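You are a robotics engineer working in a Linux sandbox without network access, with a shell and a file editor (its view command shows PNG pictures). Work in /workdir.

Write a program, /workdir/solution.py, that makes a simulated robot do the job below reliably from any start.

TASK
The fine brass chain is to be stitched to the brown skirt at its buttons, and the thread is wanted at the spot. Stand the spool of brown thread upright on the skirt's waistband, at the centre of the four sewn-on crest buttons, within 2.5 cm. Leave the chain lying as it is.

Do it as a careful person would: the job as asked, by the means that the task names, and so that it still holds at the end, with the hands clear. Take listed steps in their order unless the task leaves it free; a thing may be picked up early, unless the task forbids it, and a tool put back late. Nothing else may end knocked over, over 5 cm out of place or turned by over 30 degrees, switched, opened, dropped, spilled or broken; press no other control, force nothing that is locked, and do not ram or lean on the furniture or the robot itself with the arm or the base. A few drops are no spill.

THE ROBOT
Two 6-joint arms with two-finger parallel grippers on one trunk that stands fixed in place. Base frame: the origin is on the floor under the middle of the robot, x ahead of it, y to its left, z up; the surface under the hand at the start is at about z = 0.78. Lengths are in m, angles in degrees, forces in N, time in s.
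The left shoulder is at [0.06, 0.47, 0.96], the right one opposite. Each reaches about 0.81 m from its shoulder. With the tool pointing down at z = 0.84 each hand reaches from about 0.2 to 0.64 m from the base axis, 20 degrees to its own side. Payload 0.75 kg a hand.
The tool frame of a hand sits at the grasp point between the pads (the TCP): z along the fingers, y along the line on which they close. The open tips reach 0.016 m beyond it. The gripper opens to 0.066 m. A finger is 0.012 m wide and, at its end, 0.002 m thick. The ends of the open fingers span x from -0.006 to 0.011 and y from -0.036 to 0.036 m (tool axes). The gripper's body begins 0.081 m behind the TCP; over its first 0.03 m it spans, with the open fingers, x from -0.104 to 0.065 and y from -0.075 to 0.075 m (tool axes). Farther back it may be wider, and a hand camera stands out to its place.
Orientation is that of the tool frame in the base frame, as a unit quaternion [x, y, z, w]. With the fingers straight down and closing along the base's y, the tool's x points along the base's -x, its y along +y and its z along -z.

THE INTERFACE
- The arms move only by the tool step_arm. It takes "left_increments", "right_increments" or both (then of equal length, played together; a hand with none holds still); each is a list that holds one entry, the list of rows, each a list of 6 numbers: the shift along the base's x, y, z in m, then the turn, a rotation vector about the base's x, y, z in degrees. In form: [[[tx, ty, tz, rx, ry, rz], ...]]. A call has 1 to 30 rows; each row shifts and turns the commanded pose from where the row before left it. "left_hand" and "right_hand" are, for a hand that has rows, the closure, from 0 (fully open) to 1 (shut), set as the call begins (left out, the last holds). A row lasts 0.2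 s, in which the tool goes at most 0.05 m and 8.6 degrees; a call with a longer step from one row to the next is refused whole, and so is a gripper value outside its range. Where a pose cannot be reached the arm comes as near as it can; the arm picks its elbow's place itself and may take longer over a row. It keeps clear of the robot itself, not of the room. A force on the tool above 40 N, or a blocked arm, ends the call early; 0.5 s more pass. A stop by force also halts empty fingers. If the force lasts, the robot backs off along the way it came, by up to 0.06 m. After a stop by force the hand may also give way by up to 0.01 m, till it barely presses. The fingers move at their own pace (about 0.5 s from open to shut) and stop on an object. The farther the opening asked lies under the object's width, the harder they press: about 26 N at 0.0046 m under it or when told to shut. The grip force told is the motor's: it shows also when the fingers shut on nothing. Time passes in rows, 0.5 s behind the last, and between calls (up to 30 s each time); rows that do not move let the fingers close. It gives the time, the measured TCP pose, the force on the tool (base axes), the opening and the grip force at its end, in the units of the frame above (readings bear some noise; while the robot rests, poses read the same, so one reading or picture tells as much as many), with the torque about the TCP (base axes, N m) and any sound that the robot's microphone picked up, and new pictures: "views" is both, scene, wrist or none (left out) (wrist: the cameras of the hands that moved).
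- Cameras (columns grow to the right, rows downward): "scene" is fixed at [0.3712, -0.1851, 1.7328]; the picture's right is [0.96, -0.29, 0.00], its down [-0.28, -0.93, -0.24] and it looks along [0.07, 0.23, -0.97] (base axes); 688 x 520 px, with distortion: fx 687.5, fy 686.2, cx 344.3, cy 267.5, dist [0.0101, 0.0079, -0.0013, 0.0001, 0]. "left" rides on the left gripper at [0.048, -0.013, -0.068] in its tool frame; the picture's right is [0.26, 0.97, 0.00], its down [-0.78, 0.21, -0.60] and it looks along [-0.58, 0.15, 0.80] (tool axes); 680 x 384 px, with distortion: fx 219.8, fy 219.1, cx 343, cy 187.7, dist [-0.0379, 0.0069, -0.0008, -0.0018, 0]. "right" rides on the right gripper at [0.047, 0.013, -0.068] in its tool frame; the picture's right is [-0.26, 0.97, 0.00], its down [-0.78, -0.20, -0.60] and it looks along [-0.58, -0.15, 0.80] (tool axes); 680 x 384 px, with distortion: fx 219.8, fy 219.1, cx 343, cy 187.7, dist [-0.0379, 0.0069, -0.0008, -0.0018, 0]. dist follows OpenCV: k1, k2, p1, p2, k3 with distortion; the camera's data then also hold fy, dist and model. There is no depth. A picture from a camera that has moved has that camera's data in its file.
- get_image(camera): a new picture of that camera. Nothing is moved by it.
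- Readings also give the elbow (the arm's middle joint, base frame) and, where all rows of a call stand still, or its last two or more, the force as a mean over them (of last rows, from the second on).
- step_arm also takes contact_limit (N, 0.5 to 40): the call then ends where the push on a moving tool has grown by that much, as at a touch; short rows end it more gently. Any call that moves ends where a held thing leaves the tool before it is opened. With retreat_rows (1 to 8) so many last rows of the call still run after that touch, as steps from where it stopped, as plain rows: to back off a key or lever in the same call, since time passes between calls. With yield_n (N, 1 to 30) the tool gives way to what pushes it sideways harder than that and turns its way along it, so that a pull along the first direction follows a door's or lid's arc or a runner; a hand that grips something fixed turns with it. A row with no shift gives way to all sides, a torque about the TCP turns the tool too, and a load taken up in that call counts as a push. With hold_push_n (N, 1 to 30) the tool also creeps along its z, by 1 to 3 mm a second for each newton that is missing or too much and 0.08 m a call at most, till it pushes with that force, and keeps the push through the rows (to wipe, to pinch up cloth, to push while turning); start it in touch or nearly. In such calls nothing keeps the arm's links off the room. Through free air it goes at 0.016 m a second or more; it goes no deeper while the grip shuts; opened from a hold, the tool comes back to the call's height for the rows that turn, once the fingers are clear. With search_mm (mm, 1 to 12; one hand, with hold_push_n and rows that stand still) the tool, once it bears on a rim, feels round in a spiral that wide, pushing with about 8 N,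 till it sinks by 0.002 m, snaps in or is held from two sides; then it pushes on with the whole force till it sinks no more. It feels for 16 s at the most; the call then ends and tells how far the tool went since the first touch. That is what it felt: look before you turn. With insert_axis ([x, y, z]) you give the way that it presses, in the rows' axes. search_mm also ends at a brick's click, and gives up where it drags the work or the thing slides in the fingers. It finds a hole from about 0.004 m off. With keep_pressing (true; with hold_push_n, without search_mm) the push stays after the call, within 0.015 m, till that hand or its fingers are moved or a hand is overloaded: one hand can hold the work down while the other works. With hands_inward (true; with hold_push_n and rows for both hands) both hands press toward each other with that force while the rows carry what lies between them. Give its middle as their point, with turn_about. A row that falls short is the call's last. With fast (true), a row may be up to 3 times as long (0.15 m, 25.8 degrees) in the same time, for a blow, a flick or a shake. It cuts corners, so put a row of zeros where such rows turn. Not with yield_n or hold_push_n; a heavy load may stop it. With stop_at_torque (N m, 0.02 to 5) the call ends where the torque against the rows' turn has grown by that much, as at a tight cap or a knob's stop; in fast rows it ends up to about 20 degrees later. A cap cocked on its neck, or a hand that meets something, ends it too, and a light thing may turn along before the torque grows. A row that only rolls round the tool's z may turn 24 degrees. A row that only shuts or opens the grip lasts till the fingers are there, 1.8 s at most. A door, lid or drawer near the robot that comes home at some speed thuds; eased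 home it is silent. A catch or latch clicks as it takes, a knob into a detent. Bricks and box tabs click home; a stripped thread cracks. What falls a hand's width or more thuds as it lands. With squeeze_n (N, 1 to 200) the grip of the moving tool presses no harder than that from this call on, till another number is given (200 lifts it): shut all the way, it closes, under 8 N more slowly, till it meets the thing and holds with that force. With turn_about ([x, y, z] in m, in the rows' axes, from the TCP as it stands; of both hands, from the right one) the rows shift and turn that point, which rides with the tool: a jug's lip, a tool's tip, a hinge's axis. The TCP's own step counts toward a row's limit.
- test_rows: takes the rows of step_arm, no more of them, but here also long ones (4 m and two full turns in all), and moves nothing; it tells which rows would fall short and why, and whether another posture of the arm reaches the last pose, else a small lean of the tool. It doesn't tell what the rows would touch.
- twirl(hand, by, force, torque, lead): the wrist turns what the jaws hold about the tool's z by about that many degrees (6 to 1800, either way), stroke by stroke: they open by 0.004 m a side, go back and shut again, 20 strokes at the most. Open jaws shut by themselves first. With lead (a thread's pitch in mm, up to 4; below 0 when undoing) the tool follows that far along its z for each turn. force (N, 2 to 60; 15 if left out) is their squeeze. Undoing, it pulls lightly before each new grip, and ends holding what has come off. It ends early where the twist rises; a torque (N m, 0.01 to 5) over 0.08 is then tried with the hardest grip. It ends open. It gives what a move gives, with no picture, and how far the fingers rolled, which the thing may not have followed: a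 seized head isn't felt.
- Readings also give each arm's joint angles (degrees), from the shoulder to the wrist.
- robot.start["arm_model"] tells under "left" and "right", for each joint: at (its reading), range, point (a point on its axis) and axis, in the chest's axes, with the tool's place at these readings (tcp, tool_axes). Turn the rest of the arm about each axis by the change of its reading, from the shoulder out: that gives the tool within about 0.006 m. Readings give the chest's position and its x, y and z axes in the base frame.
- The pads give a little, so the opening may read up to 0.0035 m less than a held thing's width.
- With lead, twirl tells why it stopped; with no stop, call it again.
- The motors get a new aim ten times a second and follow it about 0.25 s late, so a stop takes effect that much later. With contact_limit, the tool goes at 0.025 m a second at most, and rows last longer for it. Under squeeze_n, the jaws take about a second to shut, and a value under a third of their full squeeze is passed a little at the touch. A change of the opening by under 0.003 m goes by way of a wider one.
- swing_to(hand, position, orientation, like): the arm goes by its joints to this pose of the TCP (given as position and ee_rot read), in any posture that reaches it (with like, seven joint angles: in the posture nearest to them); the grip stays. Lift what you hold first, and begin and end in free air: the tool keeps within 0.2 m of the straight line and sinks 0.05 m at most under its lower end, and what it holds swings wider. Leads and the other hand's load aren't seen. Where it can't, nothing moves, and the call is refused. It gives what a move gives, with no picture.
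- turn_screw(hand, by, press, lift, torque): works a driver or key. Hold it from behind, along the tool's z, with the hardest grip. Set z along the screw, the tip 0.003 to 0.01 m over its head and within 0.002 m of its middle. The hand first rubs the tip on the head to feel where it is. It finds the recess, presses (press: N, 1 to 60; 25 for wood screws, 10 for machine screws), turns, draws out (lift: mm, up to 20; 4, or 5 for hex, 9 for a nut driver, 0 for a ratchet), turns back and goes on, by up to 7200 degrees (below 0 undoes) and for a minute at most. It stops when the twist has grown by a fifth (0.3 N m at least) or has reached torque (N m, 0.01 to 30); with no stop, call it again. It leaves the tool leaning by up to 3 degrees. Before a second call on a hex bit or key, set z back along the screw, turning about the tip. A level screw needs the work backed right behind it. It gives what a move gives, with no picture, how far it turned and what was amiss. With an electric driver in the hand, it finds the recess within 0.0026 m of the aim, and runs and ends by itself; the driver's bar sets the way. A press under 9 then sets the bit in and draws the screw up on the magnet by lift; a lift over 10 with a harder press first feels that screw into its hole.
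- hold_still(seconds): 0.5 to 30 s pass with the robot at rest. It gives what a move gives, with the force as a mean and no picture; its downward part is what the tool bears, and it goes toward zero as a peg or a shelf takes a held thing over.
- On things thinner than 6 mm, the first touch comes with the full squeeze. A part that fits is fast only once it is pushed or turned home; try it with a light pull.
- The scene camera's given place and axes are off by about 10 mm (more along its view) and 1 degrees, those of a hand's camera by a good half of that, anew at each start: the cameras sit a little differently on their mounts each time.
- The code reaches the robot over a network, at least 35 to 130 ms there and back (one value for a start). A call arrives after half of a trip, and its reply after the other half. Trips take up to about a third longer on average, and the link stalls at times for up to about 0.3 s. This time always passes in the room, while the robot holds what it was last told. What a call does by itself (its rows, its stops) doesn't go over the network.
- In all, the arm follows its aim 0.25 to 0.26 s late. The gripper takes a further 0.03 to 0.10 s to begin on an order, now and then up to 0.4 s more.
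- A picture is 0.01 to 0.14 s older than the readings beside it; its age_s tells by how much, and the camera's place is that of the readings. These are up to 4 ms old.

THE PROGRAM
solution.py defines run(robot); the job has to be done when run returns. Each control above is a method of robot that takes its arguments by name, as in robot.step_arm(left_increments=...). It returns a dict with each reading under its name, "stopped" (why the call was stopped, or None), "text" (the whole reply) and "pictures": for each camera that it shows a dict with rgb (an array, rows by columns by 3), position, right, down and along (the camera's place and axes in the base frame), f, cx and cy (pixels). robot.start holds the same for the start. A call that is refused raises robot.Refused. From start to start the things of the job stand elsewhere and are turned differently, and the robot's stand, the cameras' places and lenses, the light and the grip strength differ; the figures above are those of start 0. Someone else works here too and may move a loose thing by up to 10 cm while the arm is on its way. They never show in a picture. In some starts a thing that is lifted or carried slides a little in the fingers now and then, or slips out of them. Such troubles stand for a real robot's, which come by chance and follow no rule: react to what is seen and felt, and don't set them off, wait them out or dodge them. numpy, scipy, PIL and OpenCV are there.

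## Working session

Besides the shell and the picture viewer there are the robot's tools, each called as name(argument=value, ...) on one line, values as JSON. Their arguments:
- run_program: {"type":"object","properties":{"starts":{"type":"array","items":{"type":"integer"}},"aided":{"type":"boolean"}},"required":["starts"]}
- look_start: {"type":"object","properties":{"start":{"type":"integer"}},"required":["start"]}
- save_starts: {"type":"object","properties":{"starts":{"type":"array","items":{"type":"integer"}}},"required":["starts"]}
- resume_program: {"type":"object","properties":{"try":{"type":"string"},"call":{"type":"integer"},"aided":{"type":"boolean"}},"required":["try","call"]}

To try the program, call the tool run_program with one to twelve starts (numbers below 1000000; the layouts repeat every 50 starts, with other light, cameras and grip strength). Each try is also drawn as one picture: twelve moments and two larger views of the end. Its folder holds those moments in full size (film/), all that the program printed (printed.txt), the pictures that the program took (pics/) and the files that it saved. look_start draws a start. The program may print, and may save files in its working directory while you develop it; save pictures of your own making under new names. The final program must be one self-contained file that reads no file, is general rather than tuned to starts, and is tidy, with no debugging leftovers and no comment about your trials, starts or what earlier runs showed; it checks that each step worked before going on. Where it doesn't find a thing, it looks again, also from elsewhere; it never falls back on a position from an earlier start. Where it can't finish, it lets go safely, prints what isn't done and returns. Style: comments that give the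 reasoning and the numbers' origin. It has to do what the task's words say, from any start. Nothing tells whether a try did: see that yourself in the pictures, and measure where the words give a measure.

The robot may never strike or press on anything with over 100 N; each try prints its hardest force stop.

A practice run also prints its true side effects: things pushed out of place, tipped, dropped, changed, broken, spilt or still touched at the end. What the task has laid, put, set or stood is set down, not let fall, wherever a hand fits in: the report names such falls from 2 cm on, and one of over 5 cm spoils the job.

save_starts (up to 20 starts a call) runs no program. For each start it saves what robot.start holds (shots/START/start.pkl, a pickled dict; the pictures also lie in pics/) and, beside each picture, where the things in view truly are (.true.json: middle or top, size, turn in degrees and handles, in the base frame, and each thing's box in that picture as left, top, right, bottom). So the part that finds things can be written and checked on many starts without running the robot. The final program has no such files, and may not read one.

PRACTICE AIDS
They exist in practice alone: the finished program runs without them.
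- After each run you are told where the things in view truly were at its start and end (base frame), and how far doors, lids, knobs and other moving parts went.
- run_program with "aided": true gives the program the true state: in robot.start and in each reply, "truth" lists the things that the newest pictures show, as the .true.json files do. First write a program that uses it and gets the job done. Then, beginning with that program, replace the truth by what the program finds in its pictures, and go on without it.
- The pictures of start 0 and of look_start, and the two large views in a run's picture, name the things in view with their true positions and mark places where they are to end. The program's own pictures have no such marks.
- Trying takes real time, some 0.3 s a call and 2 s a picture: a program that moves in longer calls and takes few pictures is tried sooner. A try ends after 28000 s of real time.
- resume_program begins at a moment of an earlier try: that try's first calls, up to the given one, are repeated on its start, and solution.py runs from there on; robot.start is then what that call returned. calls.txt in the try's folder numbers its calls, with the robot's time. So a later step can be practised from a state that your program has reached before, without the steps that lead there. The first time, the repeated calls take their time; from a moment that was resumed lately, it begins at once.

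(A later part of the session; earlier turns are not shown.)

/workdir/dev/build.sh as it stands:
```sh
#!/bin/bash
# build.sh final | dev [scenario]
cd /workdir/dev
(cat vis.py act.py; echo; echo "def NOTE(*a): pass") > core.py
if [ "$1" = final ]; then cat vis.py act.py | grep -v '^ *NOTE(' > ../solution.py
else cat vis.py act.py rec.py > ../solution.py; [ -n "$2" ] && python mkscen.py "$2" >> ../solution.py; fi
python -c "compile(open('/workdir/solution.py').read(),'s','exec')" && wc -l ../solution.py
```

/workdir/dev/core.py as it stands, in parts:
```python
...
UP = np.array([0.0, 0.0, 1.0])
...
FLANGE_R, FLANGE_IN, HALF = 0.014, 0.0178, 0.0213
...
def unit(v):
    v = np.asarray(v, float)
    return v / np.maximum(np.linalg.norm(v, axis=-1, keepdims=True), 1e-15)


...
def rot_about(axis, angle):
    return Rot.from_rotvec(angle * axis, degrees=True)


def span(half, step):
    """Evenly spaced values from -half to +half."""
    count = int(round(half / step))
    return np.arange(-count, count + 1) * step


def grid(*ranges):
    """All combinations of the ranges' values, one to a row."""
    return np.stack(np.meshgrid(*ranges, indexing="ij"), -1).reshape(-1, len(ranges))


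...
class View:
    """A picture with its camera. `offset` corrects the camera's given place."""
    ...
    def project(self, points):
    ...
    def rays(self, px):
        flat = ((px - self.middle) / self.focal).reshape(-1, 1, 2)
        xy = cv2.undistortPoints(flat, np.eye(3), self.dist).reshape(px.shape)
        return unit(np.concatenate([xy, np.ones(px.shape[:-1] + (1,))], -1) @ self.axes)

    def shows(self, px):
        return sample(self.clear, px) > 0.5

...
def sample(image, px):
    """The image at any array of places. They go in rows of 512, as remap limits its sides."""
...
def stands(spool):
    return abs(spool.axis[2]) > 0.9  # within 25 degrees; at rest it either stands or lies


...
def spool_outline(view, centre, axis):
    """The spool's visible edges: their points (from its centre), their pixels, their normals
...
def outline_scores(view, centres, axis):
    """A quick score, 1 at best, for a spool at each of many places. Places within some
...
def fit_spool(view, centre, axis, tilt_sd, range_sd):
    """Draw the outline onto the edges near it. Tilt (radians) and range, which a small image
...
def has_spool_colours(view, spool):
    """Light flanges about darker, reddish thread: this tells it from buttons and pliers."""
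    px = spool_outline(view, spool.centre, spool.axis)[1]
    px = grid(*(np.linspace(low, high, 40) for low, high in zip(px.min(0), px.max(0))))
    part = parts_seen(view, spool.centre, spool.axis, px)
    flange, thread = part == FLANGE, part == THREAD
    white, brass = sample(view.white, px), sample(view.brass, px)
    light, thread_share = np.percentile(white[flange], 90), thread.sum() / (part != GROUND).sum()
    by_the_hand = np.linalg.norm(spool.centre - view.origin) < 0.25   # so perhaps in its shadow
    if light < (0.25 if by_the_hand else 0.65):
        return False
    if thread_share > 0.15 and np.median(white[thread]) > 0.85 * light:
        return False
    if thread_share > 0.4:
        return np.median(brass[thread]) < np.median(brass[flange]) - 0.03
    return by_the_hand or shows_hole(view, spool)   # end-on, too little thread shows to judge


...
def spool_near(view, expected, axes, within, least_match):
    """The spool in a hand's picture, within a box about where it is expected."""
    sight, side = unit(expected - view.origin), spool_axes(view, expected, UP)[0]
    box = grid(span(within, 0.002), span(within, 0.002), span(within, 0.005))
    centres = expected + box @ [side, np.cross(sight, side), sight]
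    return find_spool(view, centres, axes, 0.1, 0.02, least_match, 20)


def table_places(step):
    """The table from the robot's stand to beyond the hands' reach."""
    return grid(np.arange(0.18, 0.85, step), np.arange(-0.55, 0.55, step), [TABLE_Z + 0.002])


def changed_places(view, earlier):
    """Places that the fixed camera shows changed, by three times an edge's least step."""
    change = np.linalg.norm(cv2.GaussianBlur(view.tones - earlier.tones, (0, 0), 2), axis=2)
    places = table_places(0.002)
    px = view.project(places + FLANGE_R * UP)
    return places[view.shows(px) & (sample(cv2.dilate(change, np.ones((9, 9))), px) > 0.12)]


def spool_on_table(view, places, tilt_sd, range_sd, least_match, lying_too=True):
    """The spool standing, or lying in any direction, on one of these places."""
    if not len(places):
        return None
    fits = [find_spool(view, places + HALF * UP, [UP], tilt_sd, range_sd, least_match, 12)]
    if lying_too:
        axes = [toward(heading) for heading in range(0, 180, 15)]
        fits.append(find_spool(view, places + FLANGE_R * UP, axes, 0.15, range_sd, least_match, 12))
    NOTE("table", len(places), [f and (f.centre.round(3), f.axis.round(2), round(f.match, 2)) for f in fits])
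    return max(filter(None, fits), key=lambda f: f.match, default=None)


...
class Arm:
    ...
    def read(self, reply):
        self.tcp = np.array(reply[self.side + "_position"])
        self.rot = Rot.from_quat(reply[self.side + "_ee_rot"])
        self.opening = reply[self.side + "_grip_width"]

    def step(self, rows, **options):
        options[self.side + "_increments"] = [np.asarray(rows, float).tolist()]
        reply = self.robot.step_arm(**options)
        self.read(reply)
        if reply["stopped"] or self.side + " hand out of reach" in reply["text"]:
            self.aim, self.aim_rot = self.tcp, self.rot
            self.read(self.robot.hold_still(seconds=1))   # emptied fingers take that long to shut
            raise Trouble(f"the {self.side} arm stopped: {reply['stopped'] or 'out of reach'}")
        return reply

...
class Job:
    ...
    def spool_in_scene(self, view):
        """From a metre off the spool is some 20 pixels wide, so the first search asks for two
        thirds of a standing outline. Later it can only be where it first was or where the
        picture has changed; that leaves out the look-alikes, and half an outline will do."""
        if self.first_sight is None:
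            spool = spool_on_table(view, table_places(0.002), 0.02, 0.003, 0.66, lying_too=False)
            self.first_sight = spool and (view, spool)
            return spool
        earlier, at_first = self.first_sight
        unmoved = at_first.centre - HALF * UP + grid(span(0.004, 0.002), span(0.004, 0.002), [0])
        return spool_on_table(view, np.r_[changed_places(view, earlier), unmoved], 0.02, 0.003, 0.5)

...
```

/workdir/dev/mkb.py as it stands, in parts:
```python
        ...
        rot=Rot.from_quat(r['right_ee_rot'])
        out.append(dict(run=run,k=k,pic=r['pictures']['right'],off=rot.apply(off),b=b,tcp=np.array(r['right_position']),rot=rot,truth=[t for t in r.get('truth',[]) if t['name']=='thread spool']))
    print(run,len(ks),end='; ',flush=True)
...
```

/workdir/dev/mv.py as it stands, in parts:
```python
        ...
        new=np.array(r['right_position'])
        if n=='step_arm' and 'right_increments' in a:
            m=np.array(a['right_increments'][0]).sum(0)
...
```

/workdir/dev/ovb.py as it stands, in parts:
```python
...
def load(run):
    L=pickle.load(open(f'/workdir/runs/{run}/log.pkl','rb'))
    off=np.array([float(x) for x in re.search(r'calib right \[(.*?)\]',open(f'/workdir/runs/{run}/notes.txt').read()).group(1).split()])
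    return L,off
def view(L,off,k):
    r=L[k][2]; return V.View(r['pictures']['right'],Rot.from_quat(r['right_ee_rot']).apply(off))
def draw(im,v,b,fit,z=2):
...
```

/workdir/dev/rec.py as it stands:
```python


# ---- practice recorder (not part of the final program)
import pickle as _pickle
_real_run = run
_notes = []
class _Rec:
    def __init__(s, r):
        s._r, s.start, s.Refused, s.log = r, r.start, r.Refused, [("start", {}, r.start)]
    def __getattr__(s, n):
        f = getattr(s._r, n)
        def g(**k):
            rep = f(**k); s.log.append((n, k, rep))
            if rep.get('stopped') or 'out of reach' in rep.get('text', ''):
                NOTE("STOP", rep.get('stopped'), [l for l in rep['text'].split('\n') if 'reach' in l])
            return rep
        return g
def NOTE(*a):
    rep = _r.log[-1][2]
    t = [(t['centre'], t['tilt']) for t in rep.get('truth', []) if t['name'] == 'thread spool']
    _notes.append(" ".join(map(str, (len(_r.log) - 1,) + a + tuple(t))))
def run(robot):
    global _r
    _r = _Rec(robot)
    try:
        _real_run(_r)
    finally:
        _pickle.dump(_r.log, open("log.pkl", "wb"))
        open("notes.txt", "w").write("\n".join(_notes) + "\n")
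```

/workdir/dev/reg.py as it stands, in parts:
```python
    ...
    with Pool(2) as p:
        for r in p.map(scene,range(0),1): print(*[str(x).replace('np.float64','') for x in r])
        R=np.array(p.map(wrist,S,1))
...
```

run_program(starts=[0,32,3], aided=true)

```text
start 0: the program ran to its end; ended at 176 s after 104 calls; force stops 0; side effects: none; picture: runs/035_start0/film.png
truly, at the start (base frame, m): thread spool middle [0.42, 0.136, 0.801], turned -3.0 degrees; gathered skirt middle [0.742, -0.105, 0.786], its own corners [[0.598, 0.048, 0.789], [0.614, -0.262, 0.789], [0.997, -0.377, 0.783], [0.99, 0.156, 0.783]], 100% lying open; fine brass chain middle [0.668, -0.038, 0.788]; sewn crest button middle [0.62, -0.061, 0.786], turned -89.0 degrees; sewn crest button middle [0.627, -0.155, 0.787], turned -93.0 degrees; spare crest button middle [0.515, 0.26, 0.785], turned 40.0 degrees; sewn crest button middle [0.655, -0.059, 0.786], turned -58.0 degrees; sewn crest button middle [0.661, -0.154, 0.786], turned -97.0 degrees; spare crest button middle [0.53, 0.3, 0.785], turned -70.0 degrees; spare crest button middle [0.585, 0.31, 0.785], turned -150.0 degrees; chain-nose pliers middle [0.714, 0.014, 0.788], turned -103.0 degrees; chain-nose pliers grip middle [0.714, -0.222, 0.788], turned to 20.8 degrees (shut 21.0, open 0.0); chain-nose pliers middle [0.73, -0.205, 0.787], turned 135.0 degrees
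truly, at the end (base frame, m): thread spool middle [0.651, -0.111, 0.805], turned -46.0 degrees; gathered skirt middle [0.742, -0.105, 0.786], its own corners [[0.598, 0.048, 0.789], [0.614, -0.262, 0.789], [0.997, -0.377, 0.783], [0.99, 0.156, 0.783]], 100% lying open; fine brass chain middle [0.668, -0.038, 0.788]; spare crest button middle [0.515, 0.26, 0.785], turned 40.0 degrees; spare crest button middle [0.53, 0.3, 0.785], turned -70.0 degrees; white dish middle [0.54, 0.46, 0.79], turned -90.0 degrees; spare crest button middle [0.585, 0.31, 0.785], turned -150.0 degrees; large cog charm middle [0.585, -0.485, 0.783], turned -90.0 degrees; sewn crest button middle [0.627, -0.155, 0.787], turned -93.0 degrees
truly, parts that move: chain-nose pliers grip turns from 21 (shut) to 0 (open) degrees: 20.8 at the start, 20.8 to 20.8 on the way, 20.8 at the end; chain-nose pliers grip turns from 17 (shut) to 0 (open) degrees: 17 at the start, 17 to 17 on the way, 17 at the end; chain-nose pliers grip turns from 17 (shut) to 0 (open) degrees: 17 at the start, 17 to 17 on the way, 17 at the end; chain-nose pliers grip turns from 21 (shut) to 0 (open) degrees: 20.8 at the start, 20.8 to 20.8 on the way, 20.8 at the end
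Done: the spool stands 11 mm from the buttons' centre.

start 32: the program ran to its end; ended at 192 s after 107 calls; force stops 0; side effects: thread brown tipped; picture: runs/035_start32/film.png
truly, at the start (base frame, m): thread spool middle [0.416, -0.04, 0.801], turned 128.0 degrees; gathered skirt middle [0.742, -0.105, 0.786], its own corners [[0.598, 0.048, 0.789], [0.614, -0.262, 0.789], [0.997, -0.377, 0.783], [0.99, 0.156, 0.783]], 100% lying open; fine brass chain middle [0.668, -0.038, 0.788]; spare crest button middle [0.515, 0.26, 0.785], turned 40.0 degrees; spare crest button middle [0.53, 0.3, 0.785], turned -70.0 degrees; sewn crest button middle [0.62, -0.061, 0.786], turned -89.0 degrees; spare crest button middle [0.585, 0.31, 0.785], turned -150.0 degrees; sewn crest button middle [0.627, -0.155, 0.787], turned -93.0 degrees; sewn crest button middle [0.655, -0.059, 0.786], turned -58.0 degrees; sewn crest button middle [0.661, -0.154, 0.786], turned -97.0 degrees
truly, at the end (base frame, m): thread spool middle [0.34, -0.114, 0.794], turned -126.0 degrees; gathered skirt middle [0.742, -0.106, 0.786], its own corners [[0.597, 0.047, 0.789], [0.614, -0.262, 0.788], [0.997, -0.377, 0.783], [0.989, 0.156, 0.783]], 100% lying open; fine brass chain middle [0.667, -0.039, 0.788]; spare crest button middle [0.515, 0.26, 0.785], turned 40.0 degrees; spare crest button middle [0.53, 0.3, 0.785], turned -70.0 degrees; white dish middle [0.54, 0.46, 0.79], turned -90.0 degrees; spare crest button middle [0.585, 0.31, 0.785], turned -150.0 degrees; large cog charm middle [0.585, -0.485, 0.783], turned -90.0 degrees; sewn crest button middle [0.627, -0.156, 0.787], turned -93.0 degrees
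truly, parts that move: chain-nose pliers grip turns from 21 (shut) to 0 (open) degrees: 20.8 at the start, 20.8 to 20.8 on the way, 20.8 at the end; chain-nose pliers grip turns from 17 (shut) to 0 (open) degrees: 17 at the start, 17 to 17 on the way, 17 at the end; chain-nose pliers grip turns from 21 (shut) to 0 (open) degrees: 20.8 at the start, 20.8 to 20.8 on the way, 20.8 at the end; chain-nose pliers grip turns from 17 (shut) to 0 (open) degrees: 17 at the start, 17 to 17 on the way, 17 at the end; chain-nose pliers grip turns from 21 (shut) to 0 (open) degrees: 20.8 at the start, 20.8 to 20.8 on the way, 20.8 at the end
Trouble: the spool is no longer where it was seen.
Trouble: the spool is no longer where it was seen.
Trouble: neither hand reaches the spool.
Trouble: neither hand reaches the spool.
Trouble: neither hand reaches the spool.
Trouble: neither hand reaches the spool.
Trouble: neither hand reaches the spool.
Trouble: neither hand reaches the spool.
Trouble: neither hand reaches the spool.
Trouble: neither hand reaches the spool.
Trouble: neither hand reaches the spool.
Not done: the spool was not seen standing at the centre of the four buttons.

start 3: the program ran to its end; ended at 338 s after 218 calls; force stops 0; side effects: none; picture: runs/035_start3/film.png
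truly, at the start (base frame, m): thread spool middle [0.339, 0.045, 0.801], turned 10.0 degrees; gathered skirt middle [0.742, -0.105, 0.786], its own corners [[0.598, 0.048, 0.789], [0.614, -0.261, 0.789], [0.997, -0.377, 0.783], [0.99, 0.156, 0.783]], 100% lying open; fine brass chain middle [0.668, -0.038, 0.788]; spare crest button middle [0.515, 0.26, 0.785], turned 40.0 degrees; sewn crest button middle [0.627, -0.155, 0.787], turned -93.0 degrees; sewn crest button middle [0.661, -0.154, 0.786], turned -97.0 degrees; spare crest button middle [0.53, 0.3, 0.785], turned -70.0 degrees; sewn crest button middle [0.62, -0.061, 0.786], turned -89.0 degrees; large cog charm middle [0.585, -0.485, 0.783], turned -90.0 degrees; chain-nose pliers grip middle [0.714, -0.221, 0.788], turned to 20.8 degrees (shut 21.0, open 0.0); sewn crest button middle [0.655, -0.059, 0.786], turned -58.0 degrees; spare crest button middle [0.585, 0.31, 0.785], turned -150.0 degrees; chain-nose pliers middle [0.73, -0.205, 0.787], turned 135.0 degrees; large cog charm middle [0.64, -0.492, 0.783], turned -40.0 degrees; small cog charm middle [0.61, -0.518, 0.783], turned -65.0 degrees; chain-nose pliers middle [0.714, 0.014, 0.788], turned -103.0 degrees
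truly, at the end (base frame, m): thread spool middle [0.648, -0.102, 0.805], turned 17.0 degrees; gathered skirt middle [0.742, -0.105, 0.786], its own corners [[0.598, 0.048, 0.789], [0.614, -0.261, 0.789], [0.997, -0.377, 0.783], [0.99, 0.156, 0.783]], 100% lying open; fine brass chain middle [0.668, -0.038, 0.788]; spare crest button middle [0.515, 0.26, 0.785], turned 40.0 degrees; spare crest button middle [0.53, 0.3, 0.785], turned -70.0 degrees; spare crest button middle [0.585, 0.31, 0.785], turned -150.0 degrees; white dish middle [0.54, 0.46, 0.79], turned -90.0 degrees; large cog charm middle [0.585, -0.485, 0.783], turned -90.0 degrees; sewn crest button middle [0.627, -0.155, 0.787], turned -93.0 degrees
truly, parts that move: chain-nose pliers grip turns from 21 (shut) to 0 (open) degrees: 20.8 at the start, 20.8 to 20.8 on the way, 20.8 at the end; chain-nose pliers grip turns from 17 (shut) to 0 (open) degrees: 17 at the start, 17 to 17 on the way, 17 at the end; chain-nose pliers grip turns from 17 (shut) to 0 (open) degrees: 17 at the start, 17 to 17 on the way, 17 at the end; chain-nose pliers grip turns from 21 (shut) to 0 (open) degrees: 20.8 at the start, 20.8 to 20.8 on the way, 20.8 at the end
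Done: the spool stands 9 mm from the buttons' centre.
```

```bash
cd /workdir; sed -n '/SCENARIO/,$p' runs/035_start32/notes.txt | grep -v " table " | sed -E 's/leg \[[^]]*\]/leg/; s/  */ /g' | cut -c1-170 | head -50; echo; sed -n '/SCENARIO/,$p' runs/035_start3/notes.txt | grep -E "survey|grip|hole|down|leg" | sed -E 's/leg \[[^]]*\]/leg/; s/  */ /g; s/\[\[0.3.*\]\]//' | cut -c1-130 | awk '{printf "%s; ",$0} /down/{print ""}'
```

```text
34 SCENARIO READY ([0.639, -0.086, 0.798], 90)
40 survey [ 0.627 -0.082 0.796] [0.96 0.29 0.02] 0.7 [ 0.63 -0.104 0.788] [0.008 0.001 0. ] 0.0223 [[0.36, 0.1], [0.36, -0.1]] ([0.639, -0.086, 0.798], 90)
41 grip right -18 45 ([0.639, -0.086, 0.798], 90)
43 pick [ 0.64 -0.068 0.797] [ 0.91 0.41 -0.01] 0.9 miss [-12.2 12.4 75.6] ([0.639, -0.086, 0.798], 90)
45 pick [ 0.637 -0.065 0.795] [ 0.91 0.42 -0.01] 0.88 miss [-6.6 0.3 47.8] ([0.639, -0.086, 0.798], 90)
47 pick [ 0.636 -0.065 0.793] [ 0.91 0.41 -0. ] 0.97 miss [ 1.7 0.4 -0.6] ([0.639, -0.086, 0.798], 90)
51 held [ 0.0109 -0.0004 0.0088] [-0.72 -0. 0.69] 0.74 0.0156 ([0.636, -0.088, 0.825], 93)
52 held [ 0.011 -0.0004 0.0091] [-0.72 -0.01 0.69] 0.8 0.0156 ([0.636, -0.088, 0.826], 93)
52 hole False -90.0 ([0.636, -0.088, 0.826], 93)
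53 leg -0.002 ([0.542, -0.099, 0.81], 96)
54 leg -0.003 ([0.445, -0.109, 0.803], 95)
55 leg -0.004 ([0.349, -0.118, 0.799], 91)
64 down 15.7 17 4 ([0.35, -0.114, 0.794], 90)
75 survey [ 0.336 -0.109 0.797] [-0.67 0.71 0.19] 0.8 [ 0.629 -0.105 0.788] [0.008 0.001 0. ] 0.2925 [[0.36, 0.1], [0.38, -0.06]] ([0.35, -0.114, 0.794], 90)
76 grip right 81 45 ([0.35, -0.114, 0.794], 90)
79 pick [ 0.327 -0.142 0.765] [-0.8 0.6 0.02] 0.65 miss [39. 22.1 73.3] ([0.35, -0.114, 0.794], 90)
86 survey [ 0.336 -0.108 0.797] [-0.67 0.71 0.22] 0.86 [ 0.629 -0.105 0.788] [0.008 0.001 0. ] 0.293 [[0.36, 0.1], [0.38, -0.06]] ([0.35, -0.114, 0.794], 90)
87 grip right 63 45 ([0.35, -0.114, 0.794], 90)
89 pick [ 0.318 -0.137 0.767] [-0.82 0.57 0.04] 0.61 miss [37.2 21.1 73.3] ([0.35, -0.114, 0.794], 90)
91 pick [ 0.31 -0.114 0.771] [-0.83 0.56 -0.04] 0.66 miss [-20.8 -2.4 65.5] ([0.35, -0.114, 0.794], 90)
98 survey [0.695 0.005 0.796] [-0.85 0.52 0.08] 0.62 [ 0.629 -0.105 0.788] [0.008 0.001 0. ] 0.1286 [[0.36, 0.1], [0.38, -0.06]] ([0.34, -0.114, 0.794], 90)
99 survey [ 0.692 -0.001 0.796] [-0.86 0.5 0.08] 0.63 [ 0.629 -0.105 0.788] [0.008 0.001 0. ] 0.1213 [[0.36, 0.1], [0.38, -0.06]] ([0.34, -0.114, 0.794], 90)
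100 survey [0.7 0.012 0.796] [-0.86 0.51 0.06] 0.64 [ 0.629 -0.105 0.788] [0.008 0.001 0. ] 0.1369 [[0.36, 0.1], [0.38, -0.06]] ([0.34, -0.114, 0.794], 90)
101 survey [0.696 0.005 0.796] [-0.87 0.49 0.06] 0.65 [ 0.629 -0.105 0.788] [0.008 0.001 0. ] 0.1288 [[0.36, 0.1], [0.38, -0.06]] ([0.34, -0.114, 0.794], 90)
102 survey [0.695 0.005 0.796] [-0.85 0.51 0.08] 0.62 [ 0.629 -0.105 0.788] [0.008 0.001 0. ] 0.1286 [[0.36, 0.1], [0.38, -0.06]] ([0.34, -0.114, 0.794], 90)
103 survey [0.696 0.005 0.796] [-0.86 0.5 0.07] 0.69 [ 0.629 -0.105 0.788] [0.008 0.001 0. ] 0.1284 [[0.36, 0.1], [0.38, -0.06]] ([0.34, -0.114, 0.794], 90)
104 survey [0.7 0.012 0.796] [-0.86 0.51 0.06] 0.65 [ 0.629 -0.105 0.788] [0.008 0.001 0. ] 0.1369 [[0.36, 0.1], [0.38, -0.06]] ([0.34, -0.114, 0.794], 90)
105 survey [0.7 0.012 0.796] [-0.86 0.51 0.07] 0.69 [ 0.629 -0.105 0.788] [0.008 0.001 0. ] 0.1373 [[0.36, 0.1], [0.38, -0.06]] ([0.34, -0.114, 0.794], 90)
106 survey [0.695 0.005 0.796] [-0.85 0.52 0.08] 0.61 [ 0.629 -0.105 0.788] [0.008 0.001 0. ] 0.1288 [[0.36, 0.1], [0.38, -0.06]] ([0.34, -0.114, 0.794], 90)
107 survey [ 0.692 -0.002 0.796] [-0.87 0.49 0.08] 0.64 [ 0.629 -0.105 0.788] [0.008 0.001 0. ] 0.1208 [[0.36, 0.1], [0.38, -0.06]] ([0.34, -0.114, 0.794], 90)

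25 survey [ 0.512 -0.07 0.796] [ 0.03 1. -0.01] 0.8 [ 0.609 -0.108 0.788] [0.008 0.001 0. ] 0.1038  ([0.544, -0.07, 0.797], 90); 26 grip right 47 45 ([0.544, -0.07, 0.797], 90); 43 hole False 90.0 ([0.545, -0.072, 0.829], 91); 44 leg -0.003 ([0.457, -0.085, 0.825], 89); 45 leg -0.004 ([0.368, -0.1, 0.822], 89); 60 down -10.6 9 3 ([0.368, -0.097, 0.794], 90); 
71 survey [ 0.333 -0.093 0.795] [-0.66 0.72 0.2 ] 0.88 [ 0.609 -0.109 0.788] [0.008 0.001 0. ] 0.276  ([0.369, -0.095, 0.794], 90); 72 grip right -11 0 ([0.369, -0.095, 0.794], 90); 89 leg 0.003 ([0.378, -0.063, 0.827], 90); 96 down -1.4 8 3 ([0.38, -0.059, 0.794], 90); 
106 survey [ 0.345 -0.06 0.798] [-0.81 0.56 0.14] 0.74 [ 0.608 -0.108 0.788] [0.008 0.001 0. ] 0.268  ([0.379, -0.061, 0.794], 90); 107 grip right 90 45 ([0.379, -0.061, 0.794], 90); 121 hole False 90.0 ([0.374, -0.063, 0.823], 89); 122 leg -0.003 ([0.363, -0.137, 0.819], 89); 136 down -8.3 10 4 ([0.367, -0.136, 0.794], 90); 
147 survey [ 0.331 -0.133 0.796] [-0.68 0.71 0.16] 0.93 [ 0.609 -0.108 0.788] [0.008 0.001 0. ] 0.2783  ([0.367, -0.135, 0.794], 9; 148 grip right -106 45 ([0.367, -0.135, 0.794], 90); 159 hole True -90.0 ([0.365, -0.143, 0.826], 91); 160 leg 0.003 ([0.359, -0.059, 0.828], 90); 161 leg -0.004 ([0.353, -0.056, 0.824], 64); 162 leg -0.004 ([0.352, -0.053, 0.83], 37); 163 leg 0.012 ([0.352, -0.052, 0.851], 11); 171 down -4.5 8 3 ([0.354, -0.05, 0.803], 10); 
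182 survey [ 0.324 -0.053 0.803] [0.01 0. 1. ] 0.76 [ 0.608 -0.108 0.788] [0.008 0.001 0. ] 0.2892  ([0.358, -0.053, 0.801], 0); 183 grip right 25 45 ([0.358, -0.053, 0.801], 0); 195 leg 0.002 ([0.442, -0.076, 0.834], 1); 196 leg 0.0 ([0.531, -0.1, 0.833], 1); 197 leg -0.0 ([0.618, -0.129, 0.832], 0); 207 down 0.3 4 -1 ([0.65, -0.105, 0.804], 1); 
218 survey [ 0.615 -0.104 0.803] [ 0. -0.01 1. ] 0.8 [ 0.609 -0.109 0.788] [0.008 0.001 0. ] 0.0086  ([0.648, -0.102, 0.805], 0); 
```

View /workdir/runs/035_start32/film.png

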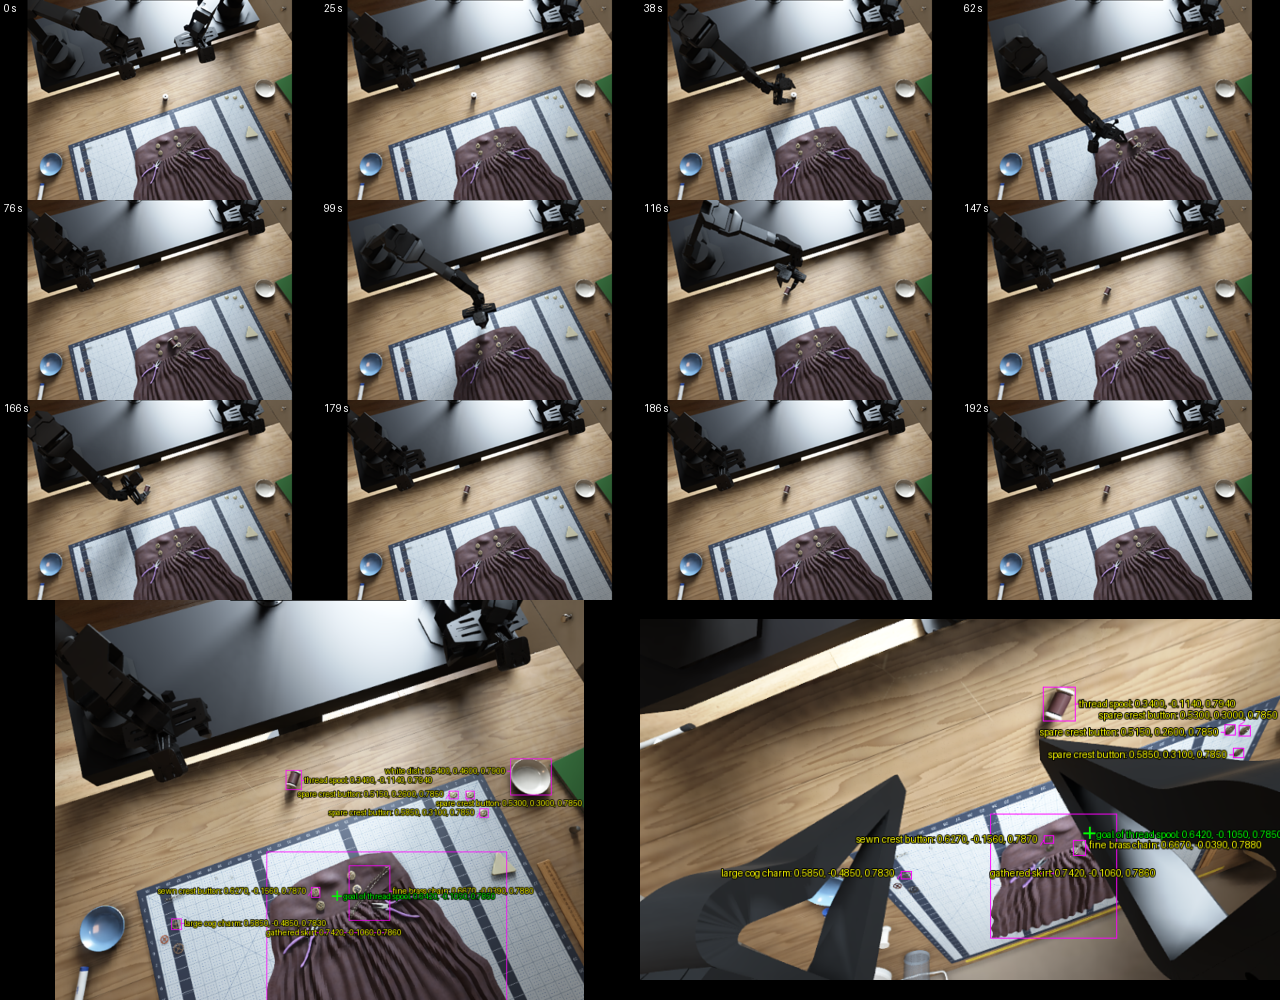

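```bash
cd /workdir/dev; grep -E "^(75|86|98|99|103) table" ../runs/035_start32/notes.txt | sed 's/np.float64//g; s/array//g; s/  */ /g' | cut -c1-200; python - <<'E'
from ovb import *
L,off=load('035_start32')
for k in range(78,98):
    n,a,r=L[k]
    if n=='step_arm':
        t=[(t['centre']) for t in r.get('truth',[]) if t['name']=='thread spool']
        print(k,np.array(a.get('right_increments',[[[0]*6]])[0]).sum(0).round(3)[:3],np.array(r['right_position']).round(3),t,list(r.get('pictures',{})))
ims=[L[k][2]['pictures']['right']['rgb'][...,::-1] for k in (79,81,89,91,93)]
s=L[98][2]['pictures']['scene']['rgb'][...,::-1]
ims.append(cv2.resize(s[220:412,250:590],(680,384),interpolation=cv2.INTER_CUBIC))
cv2.imwrite('z.png',np.vstack([np.hstack(ims[i:i+2]) for i in range(0,6,2)]))
v=View(L[98][2]['pictures']['scene']);e=View(L[3][2]['pictures']['scene'])
P=changed_places(v,e);print(len(P))
near=P[np.linalg.norm(P[:,:2]-[0.328,-0.108],axis=1)<0.04];print(len(near),spool_on_table(v,near,0.02,0.003,0.3))
for k,c,ax in ((81,[0.327,-0.142,0.765],[-0.8,0.6,0.02]),(93,[0.31,-0.114,0.771],[-0.83,0.56,-0.04])):
    print(k,spool_near(view(L,off,k),np.array(c),[unit(ax)],0.055,0.3))
E
```

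```text
75 table 4127 [(([ 0.338, -0.112, 0.803]), ([ 0., -0., 1.]), (0.51)), (([ 0.336, -0.109, 0.797]), ([-0.67, 0.71, 0.19]), (0.8))] ([0.35, -0.114, 0.794], 90)
86 table 4455 [None, (([ 0.336, -0.108, 0.797]), ([-0.67, 0.71, 0.22]), (0.86))] ([0.35, -0.114, 0.794], 90)
98 table 4386 [None, (([0.695, 0.005, 0.796]), ([-0.85, 0.52, 0.08]), (0.62))] ([0.34, -0.114, 0.794], 90)
99 table 4436 [(([ 0.347, -0.12 , 0.803]), ([0., 0., 1.]), (0.5)), (([ 0.692, -0.001, 0.796]), ([-0.86, 0.5 , 0.08]), (0.63))] ([0.34, -0.114, 0.794], 90)
103 table 4471 [None, (([0.696, 0.005, 0.796]), ([-0.86, 0.5 , 0.07]), (0.69))] ([0.34, -0.114, 0.794], 90)
78 [ 0.    0.   -0.04] [ 0.388 -0.168  0.893] [[0.35, -0.114, 0.794]] []
79 [0. 0. 0.] [ 0.387 -0.169  0.891] [[0.35, -0.114, 0.794]] ['right']
80 [-0.034  0.001 -0.079] [ 0.354 -0.169  0.815] [[0.35, -0.114, 0.794]] []
81 [0. 0. 0.] [ 0.354 -0.169  0.814] [[0.35, -0.114, 0.794]] ['right']
82 [0.    0.    0.045] [ 0.349 -0.17   0.842] [[0.35, -0.114, 0.794]] []
83 [0.    0.    0.018] [ 0.348 -0.17   0.859] [[0.35, -0.114, 0.794]] []
84 [0.017 0.018 0.099] [ 0.37  -0.152  0.957] [[0.35, -0.114, 0.794]] []
85 [-0.073 -0.153  0.06 ] [ 0.3   -0.301  1.029] [[0.35, -0.114, 0.794]] []
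88 [ 0.07   0.121 -0.143] [ 0.367 -0.182  0.893] [[0.35, -0.114, 0.794]] []
89 [0. 0. 0.] [ 0.367 -0.182  0.892] [[0.35, -0.114, 0.794]] ['right']
90 [-0.032  0.013 -0.077] [ 0.336 -0.17   0.816] [[0.35, -0.114, 0.794]] []
91 [0. 0. 0.] [ 0.336 -0.17   0.815] [[0.35, -0.114, 0.794]] ['right']
92 [-0.025  0.056 -0.031] [ 0.309 -0.118  0.783] [[0.343, -0.11, 0.794]] []
93 [0. 0. 0.] [ 0.308 -0.117  0.783] [[0.343, -0.11, 0.794]] ['right']
94 [0.    0.    0.045] [ 0.307 -0.117  0.813] [[0.34, -0.114, 0.794]] []
95 [0.    0.    0.015] [ 0.306 -0.117  0.826] [[0.34, -0.114, 0.794]] []
96 [0.006 0.008 0.132] [ 0.316 -0.107  0.969] [[0.34, -0.114, 0.794]] []
97 [-0.018 -0.198  0.06 ] [ 0.3   -0.3    1.029] [[0.34, -0.114, 0.794]] []
4361
973 Spool(centre=array([ 0.32976671, -0.11123813,  0.79762026]), axis=array([-0.80928249,  0.58590322,  0.04218141]), match=np.float64(0.6))
81 Spool(centre=array([ 0.294304  , -0.12303257,  0.80639911]), axis=array([-0.790667  ,  0.61189203, -0.02082851]), match=np.float64(0.3333333333333333))
93 Spool(centre=array([ 0.28485908, -0.04961923,  0.75550877]), axis=array([-0.86704027,  0.49655667, -0.04089802]), match=np.float64(0.37))
```

View /workdir/dev/z.png

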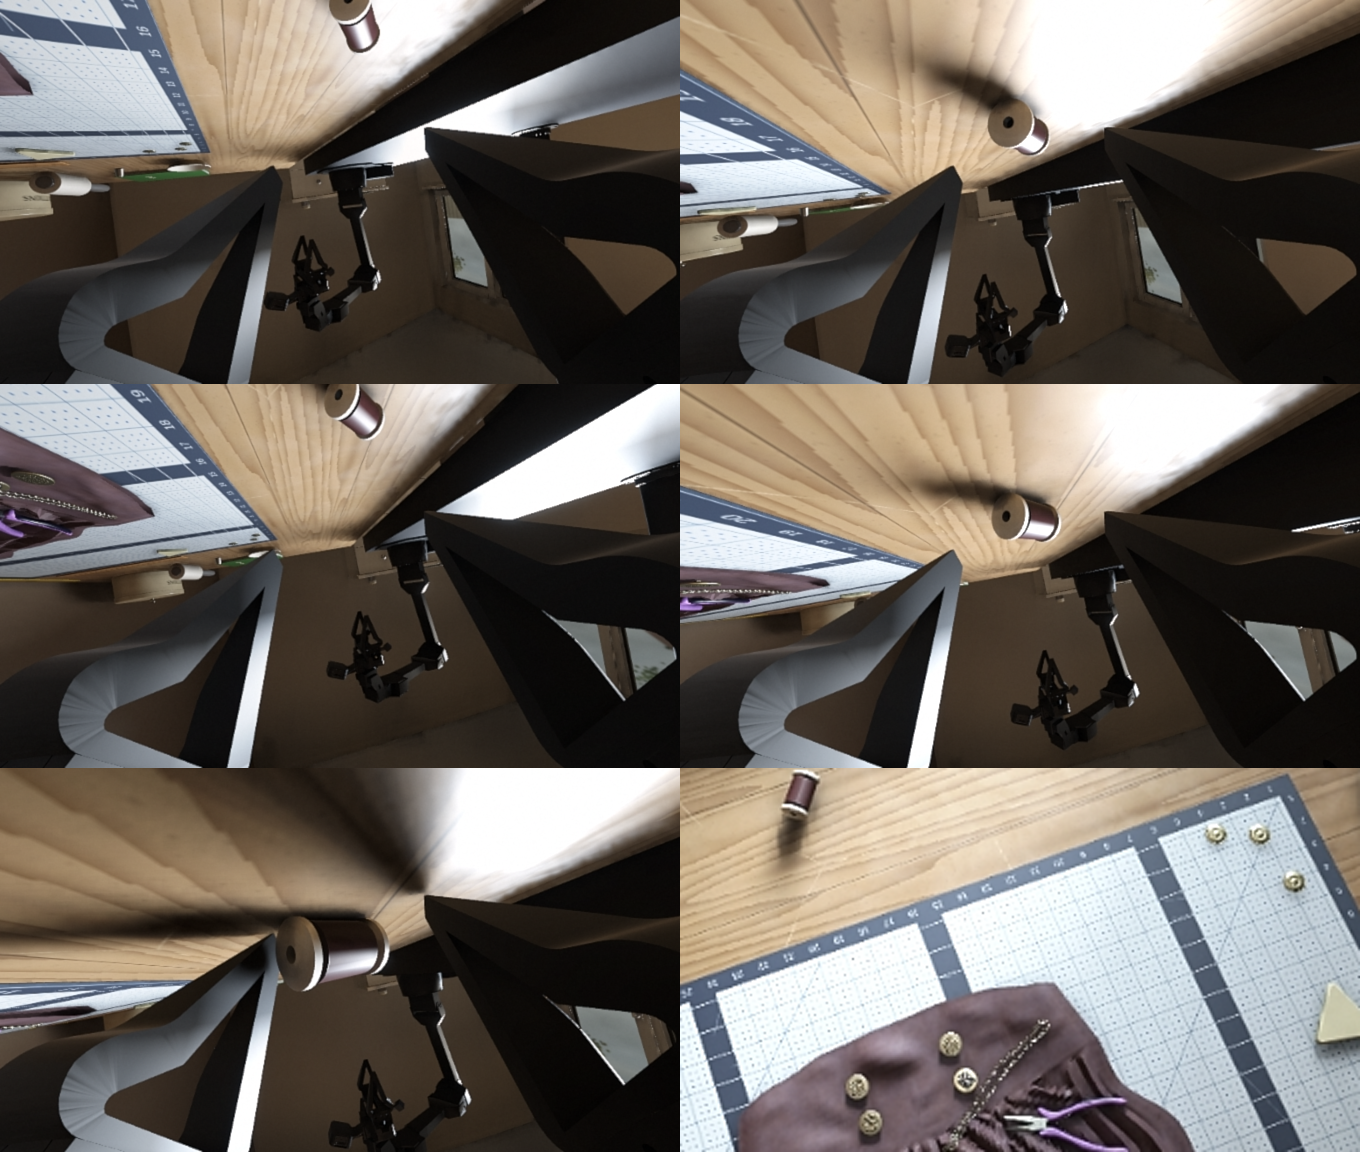

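```bash
cd /workdir/dev; python - <<'E'
from ovb import *
import core as V
L,off=load('035_start32')
ims=[]
for k,px,ax in ((79,(356,22),[-0.8,0.6,0.02]),(81,(337,127),[-0.8,0.6,0.02]),(91,(345,132),[-0.8,0.6,0.02]),(93,(333,183),[-0.83,0.56,-0.04])):
    v=view(L,off,k); ray=v.rays(np.array([px],float))[0]
    C=v.origin+ray*np.arange(0.05,0.2,0.004)[:,None]; C=(C[:,None]+grid(span(.004,.002),span(.004,.002),span(.004,.002))).reshape(-1,3)
    axes=[rot_about(UP,a).apply(unit(ax)+[0,0,z]) for a in span(36,12) for z in (-.15,0,.15)]
    sc=np.array([outline_scores(v,C,unit(a)) for a in axes]); i,j=np.unravel_index(sc.argmax(),sc.shape)
    f=fit_spool(v,C[j],unit(axes[i]),0.1,0.02)
    print(k,sc.max().round(2),f and (f.centre.round(3),f.axis.round(2),round(f.match,2),has_spool_colours(v,f)))
    im=cv2.resize(L[k][2]['pictures']['right']['rgb'][...,::-1],None,fx=4,fy=4,interpolation=cv2.INTER_CUBIC)
    if f:
        for p in spool_outline(v,f.centre,f.axis)[1]: cv2.circle(im,tuple(((p+.5)*4-.5).round().astype(int).tolist()),2,(0,255,0),-1)
    y=max(px[1]*4-220,0);ims.append(im[y:y+440,px[0]*4-300:px[0]*4+300])
cv2.imwrite('z.png',np.vstack([np.hstack(ims[:2]),np.hstack(ims[2:])]))
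E
```

```text
79 0.64 (array([ 0.327, -0.143,  0.765]), array([-0.81,  0.59, -0.  ]), np.float64(0.7), np.True_)
81 0.53 (array([ 0.319, -0.126,  0.769]), array([-0.82,  0.57, -0.08]), np.float64(0.55), False)
91 0.53 (array([ 0.314, -0.127,  0.776]), array([-0.7 ,  0.7 , -0.13]), np.float64(0.46), np.True_)
93 0.62 (array([ 0.314, -0.11 ,  0.775]), array([-0.86,  0.48, -0.18]), np.float64(0.3), np.True_)
```

View /workdir/dev/z.png

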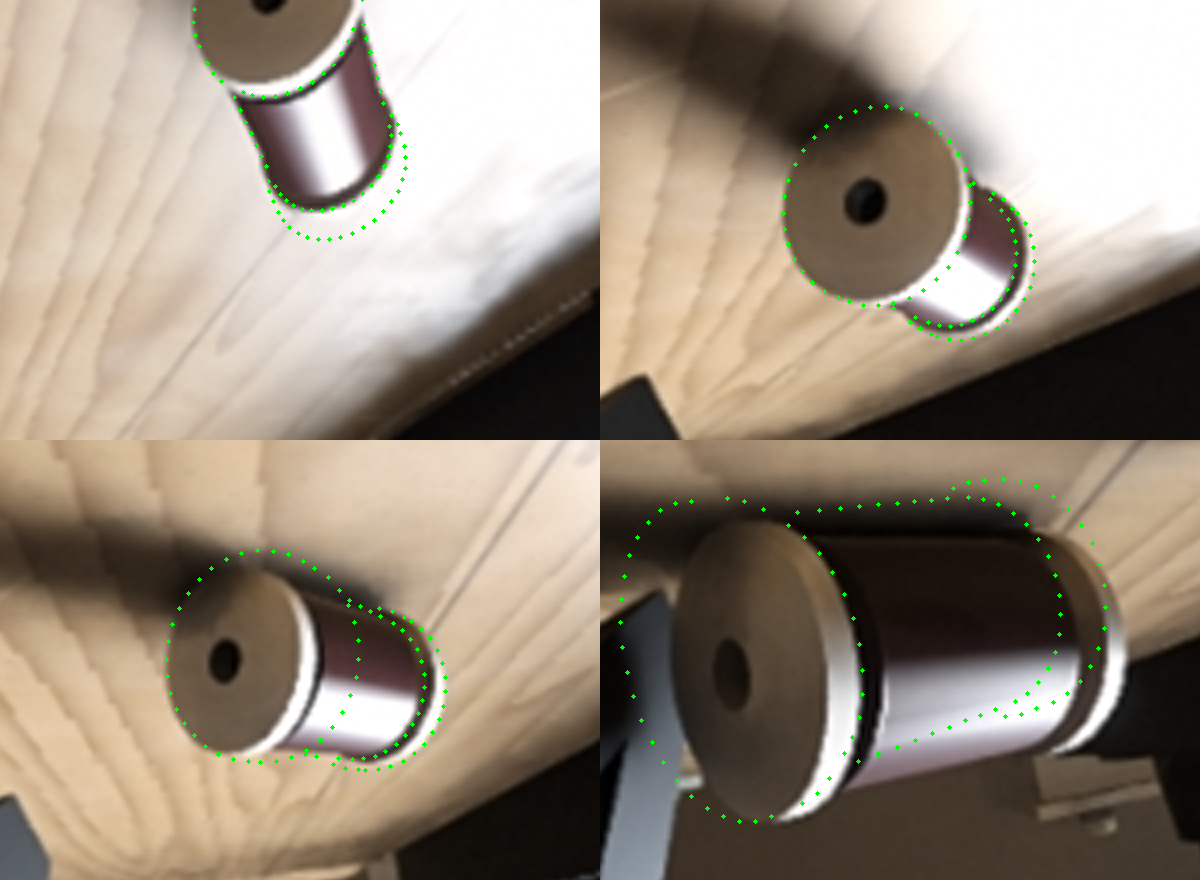

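```bash
cd /workdir/dev; python - <<'E'
s=open('vis.py').read()
old=s[s.index('def changed_places'):s.index('def spool_on_table')]
s=s.replace(old,'''def changed_places(view, earlier):
    """Places that the fixed camera shows changed, by three times an edge's least step.
    Things that have only crept along with the cloth, by up to 2 pixels (3 mm), do not count."""
    now, before = (cv2.GaussianBlur(v.tones, (0, 0), 2) for v in (view, earlier))
    change = np.min([np.linalg.norm(now - np.roll(before, creep, (0, 1)), axis=2)
                     for creep in itertools.product(range(-2, 3), repeat=2)], 0)
    places = table_places(0.002)
    px = view.project(places + FLANGE_R * UP)
    return places[view.shows(px) & (sample(cv2.dilate(change, np.ones((9, 9))), px) > 0.12)]


''')
s=s.replace('''    """Light flanges about darker, reddish thread: this tells it from buttons and pliers."""''','''    """Light flanges about darker, reddish thread: this tells it from buttons and pliers.
    The thread is judged by its darkest third, as a lamp's glare may cover the rest."""''')
s=s.replace("np.median(white[thread]) > 0.85 * light","np.percentile(white[thread], 33) > 0.85 * light")
s=s.replace("return np.median(brass[thread]) < np.median(brass[flange]) - 0.03","return np.percentile(brass[thread], 33) < np.median(brass[flange]) - 0.03")
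open('vis.py','w').write(s)
s=open('act.py').read()
s=s.replace("grid(span(0.004, 0.002), span(0.004, 0.002), [0])","grid(span(0.01, 0.002), span(0.01, 0.002), [0])")
open('act.py','w').write(s)
E
./build.sh dev; cat > sreg.py <<'E'
# later surveys in aided logs, against the truth
import pickle,re,glob,os,sys,numpy as np
from multiprocessing import Pool
from core import *
cv2.setNumThreads(1)
def one(d):
    N=open(d+'notes.txt').read(); L=pickle.load(open(d+'log.pkl','rb')); out=[]
    ks=[int(m.group(1)) for m in re.finditer(r'^(\d+) survey',N,re.M)]
    ks=[k for k in ks if 'scene' in L[k][2].get('pictures',{})]
    if not ks or 'truth' not in L[ks[0]][2]: return out
    J=Job.__new__(Job);J.first_sight=None;e0=None
    for k in ks[:9]:
        r=L[k][2]; s=J.spool_in_scene(View(r['pictures']['scene'])); t=[t for t in r['truth'] if t['name']=='thread spool']
        if not t: continue
        if s is None: out.append(f'{d[14:-1]}:{k} NONE tilt {t[0]["tilt"]}'); continue
        err=(s.centre-t[0]['centre'])[:2]
        if e0 is None: e0=err; continue
        bad=np.linalg.norm(err-e0)>0.02 or stands(s)!=(t[0]['tilt']<20)
        out.append(f'{d[14:-1]}:{k} BAD {s.centre.round(3)} {t[0]["centre"]} {t[0]["tilt"]} {s.match:.2f}' if bad else f'{"L" if t[0]["tilt"]>20 else ""}{s.match:.2f}')
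    return out
if __name__=='__main__':
    D=[d for d in sorted(glob.glob('/workdir/runs/*/')) if os.path.exists(d+'notes.txt') and int(d[14:17])>=13]
    with Pool(2) as p:
        for o in p.map(one,D,1):
            if o: print(*o,end=' | ')
E
time python sreg.py
```

```text
1170 ../solution.py
0.92 0.92 0.98 | 0.79 0.90 | 0.91 0.92 0.91 0.92 0.92 0.92 0.92 0.91 | 1.00 | 0.98 | 0.87 0.83 0.90 | 0.67 | 0.92 | 017_start27:35 NONE tilt 90 017_start27:70 NONE tilt 90 0.95 | 017_start28:35 NONE tilt 90 017_start28:75 NONE tilt 90 0.84 | 0.93 | 1.00 | 1.00 | 0.92 | 0.94 | 0.80 0.87 | 0.93 | 1.00 | 027_start0:32 NONE tilt 3 | 0.93 | 0.92 | 028_start0:29 NONE tilt 90 | 028_start1:27 NONE tilt 90 028_start1:65 NONE tilt 90 0.94 | 0.98 | 029_start2:44 NONE tilt 90 029_start2:67 NONE tilt 90 029_start2:104 NONE tilt 90 0.90 | 029_start3:25 NONE tilt 90 029_start3:60 NONE tilt 90 029_start3:96 NONE tilt 90 0.88 | 0.99 1.00 0.95 | 0.78 0.78 0.83 | 0.78 0.87 | 0.86 0.90 | 0.80 0.85 | 0.87 0.95 | 035_start3:71 BAD [ 0.334 -0.093  0.797] [0.369, -0.095, 0.794] 90 0.88 035_start3:106 BAD [ 0.344 -0.06   0.796] [0.379, -0.061, 0.794] 90 0.73 035_start3:147 BAD [ 0.331 -0.133  0.796] [0.367, -0.135, 0.794] 90 0.93 035_start3:182 BAD [ 0.324 -0.053  0.803] [0.358, -0.053, 0.801] 0 0.76 035_start3:218 BAD [ 0.615 -0.104  0.803] [0.648, -0.102, 0.805] 0 0.80 | 035_start32:40 NONE tilt 90 035_start32:75 NONE tilt 90 035_start32:86 NONE tilt 90 035_start32:98 NONE tilt 90 035_start32:99 NONE tilt 90 035_start32:100 NONE tilt 90 035_start32:101 NONE tilt 90 035_start32:102 NONE tilt 90 035_start32:103 NONE tilt 90 | 
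real	1m12.515s
user	2m15.673s
sys	0m3.433s
```

```bash
cd /workdir/dev; sed -i 's/p.map(scene,range(0),1)/p.map(scene,range(30),1)/' reg.py; time python reg.py 2>&1 | cut -c1-75
```

```text
none 005_start4 9 [0.361, -0.051, 0.801] [ 0.4356 -0.0589  0.8238]
0 ((0.94), 29) ([0.617, -0.095], [0.008, 0.001]) [[0.38, 0.06], [0.38, -0.1
1 ((0.79), 3) ([0.692, -0.158], [0.008, 0.001]) [[0.36, 0.1], [0.36, -0.1]]
2 ((0.79), 24) ([0.638, -0.087], [0.008, 0.001]) [[0.36, 0.1], [0.36, -0.1]
3 ((0.79), 33) ([0.609, -0.109], [0.008, 0.001]) [[0.36, 0.1], [0.36, -0.1]
4 ((0.86), 8) ([0.684, -0.164], [0.008, 0.0]) [[0.36, 0.14], [0.36, -0.1]] 
5 ((0.79), 9) ([0.647, -0.119], [0.008, 0.0]) [[0.36, 0.1], [0.38, -0.06]] 
6 ((0.8), 10) ([0.647, -0.103], [0.008, 0.001]) [[0.36, 0.1], [0.36, -0.1]]
7 ((0.81), 8) ([0.642, -0.116], [0.008, 0.0]) [[0.36, 0.1], [0.36, -0.1]] [
8 ((0.85), 14) ([0.631, -0.111], [0.008, 0.001]) [[0.36, 0.14], [0.36, -0.1
9 ((0.8), 18) ([0.634, -0.096], [0.008, 0.001]) [[0.36, 0.14], [0.36, -0.1]
10 ((0.74), 21) ([0.624, -0.123], [0.008, 0.001]) [[0.36, 0.1], [0.38, -0.0
11 ((0.8), 20) ([0.634, -0.15], [0.008, 0.001]) [[0.36, 0.1], [0.38, -0.14]
12 ((0.74), 16) ([0.622, -0.108], [0.008, 0.001]) [[0.36, 0.14], [0.36, -0.
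13 ((0.78), 9) ([0.632, -0.15], [0.008, 0.001]) [[0.36, 0.1], [0.38, -0.06]
14 ((0.79), 14) ([0.647, -0.097], [0.008, 0.001]) [[0.36, 0.1], [0.36, -0.1
15 ((0.83), 22) ([0.658, -0.104], [0.008, 0.001]) [[0.36, 0.14], [0.36, -0.
16 ((1.0), 18) ([0.624, -0.146], [0.008, 0.001]) [[0.34, 0.1], [0.36, -0.1]
17 ((0.85), 14) ([0.637, -0.098], [0.008, 0.0]) [[0.36, 0.06], [0.36, -0.1]
18 ((0.82), 17) ([0.66, -0.112], [0.008, 0.001]) [[0.36, 0.1], [0.38, -0.06
19 ((0.8), 13) ([0.628, -0.115], [0.008, 0.001]) [[0.36, 0.1], [0.36, -0.1]
20 ((0.89), 4) ([0.644, -0.109], [0.008, 0.001]) [[0.36, 0.06], [0.36, -0.1
21 ((0.8), 20) ([0.625, -0.094], [0.008, 0.001]) [[0.34, 0.06], [0.36, -0.1
22 ((0.78), 12) ([0.652, -0.105], [0.008, 0.001]) [[0.36, 0.14], [0.38, -0.
23 ((0.76), 4) ([0.637, -0.112], [0.008, 0.001]) [[0.38, 0.06], [0.36, -0.1
24 ((0.78), 11) ([0.644, -0.125], [0.008, 0.001]) [[0.36, 0.06], [0.36, -0.
25 ((0.81), 15) ([0.636, -0.095], [0.008, 0.001]) [[0.36, 0.06], [0.38, -0.
26 ((0.83), 13) ([0.632, -0.114], [0.008, 0.001]) [[0.36, 0.1], [0.36, -0.1
27 ((0.92), 10) ([0.64, -0.122], [0.008, 0.001]) [[0.36, 0.14], [0.36, -0.1
28 ((0.79), 17) ([0.628, -0.109], [0.008, 0.001]) [[0.36, 0.06], [0.36, -0.
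29 ((0.74), 2) ([0.639, -0.109], [0.008, 0.001]) [[0.36, 0.14], [0.36, -0.0
held 0 52 match [0.   0.71 0.82] err [0.008 1.   ] false [0.32 0.33 0.35 0.
held 1 36 match [0.52 0.56 0.61] err [0.005 0.016] false [0. 0. 0. 0. 0.]
real	1m39.544s
user	3m13.212s
sys	0m2.087s
```

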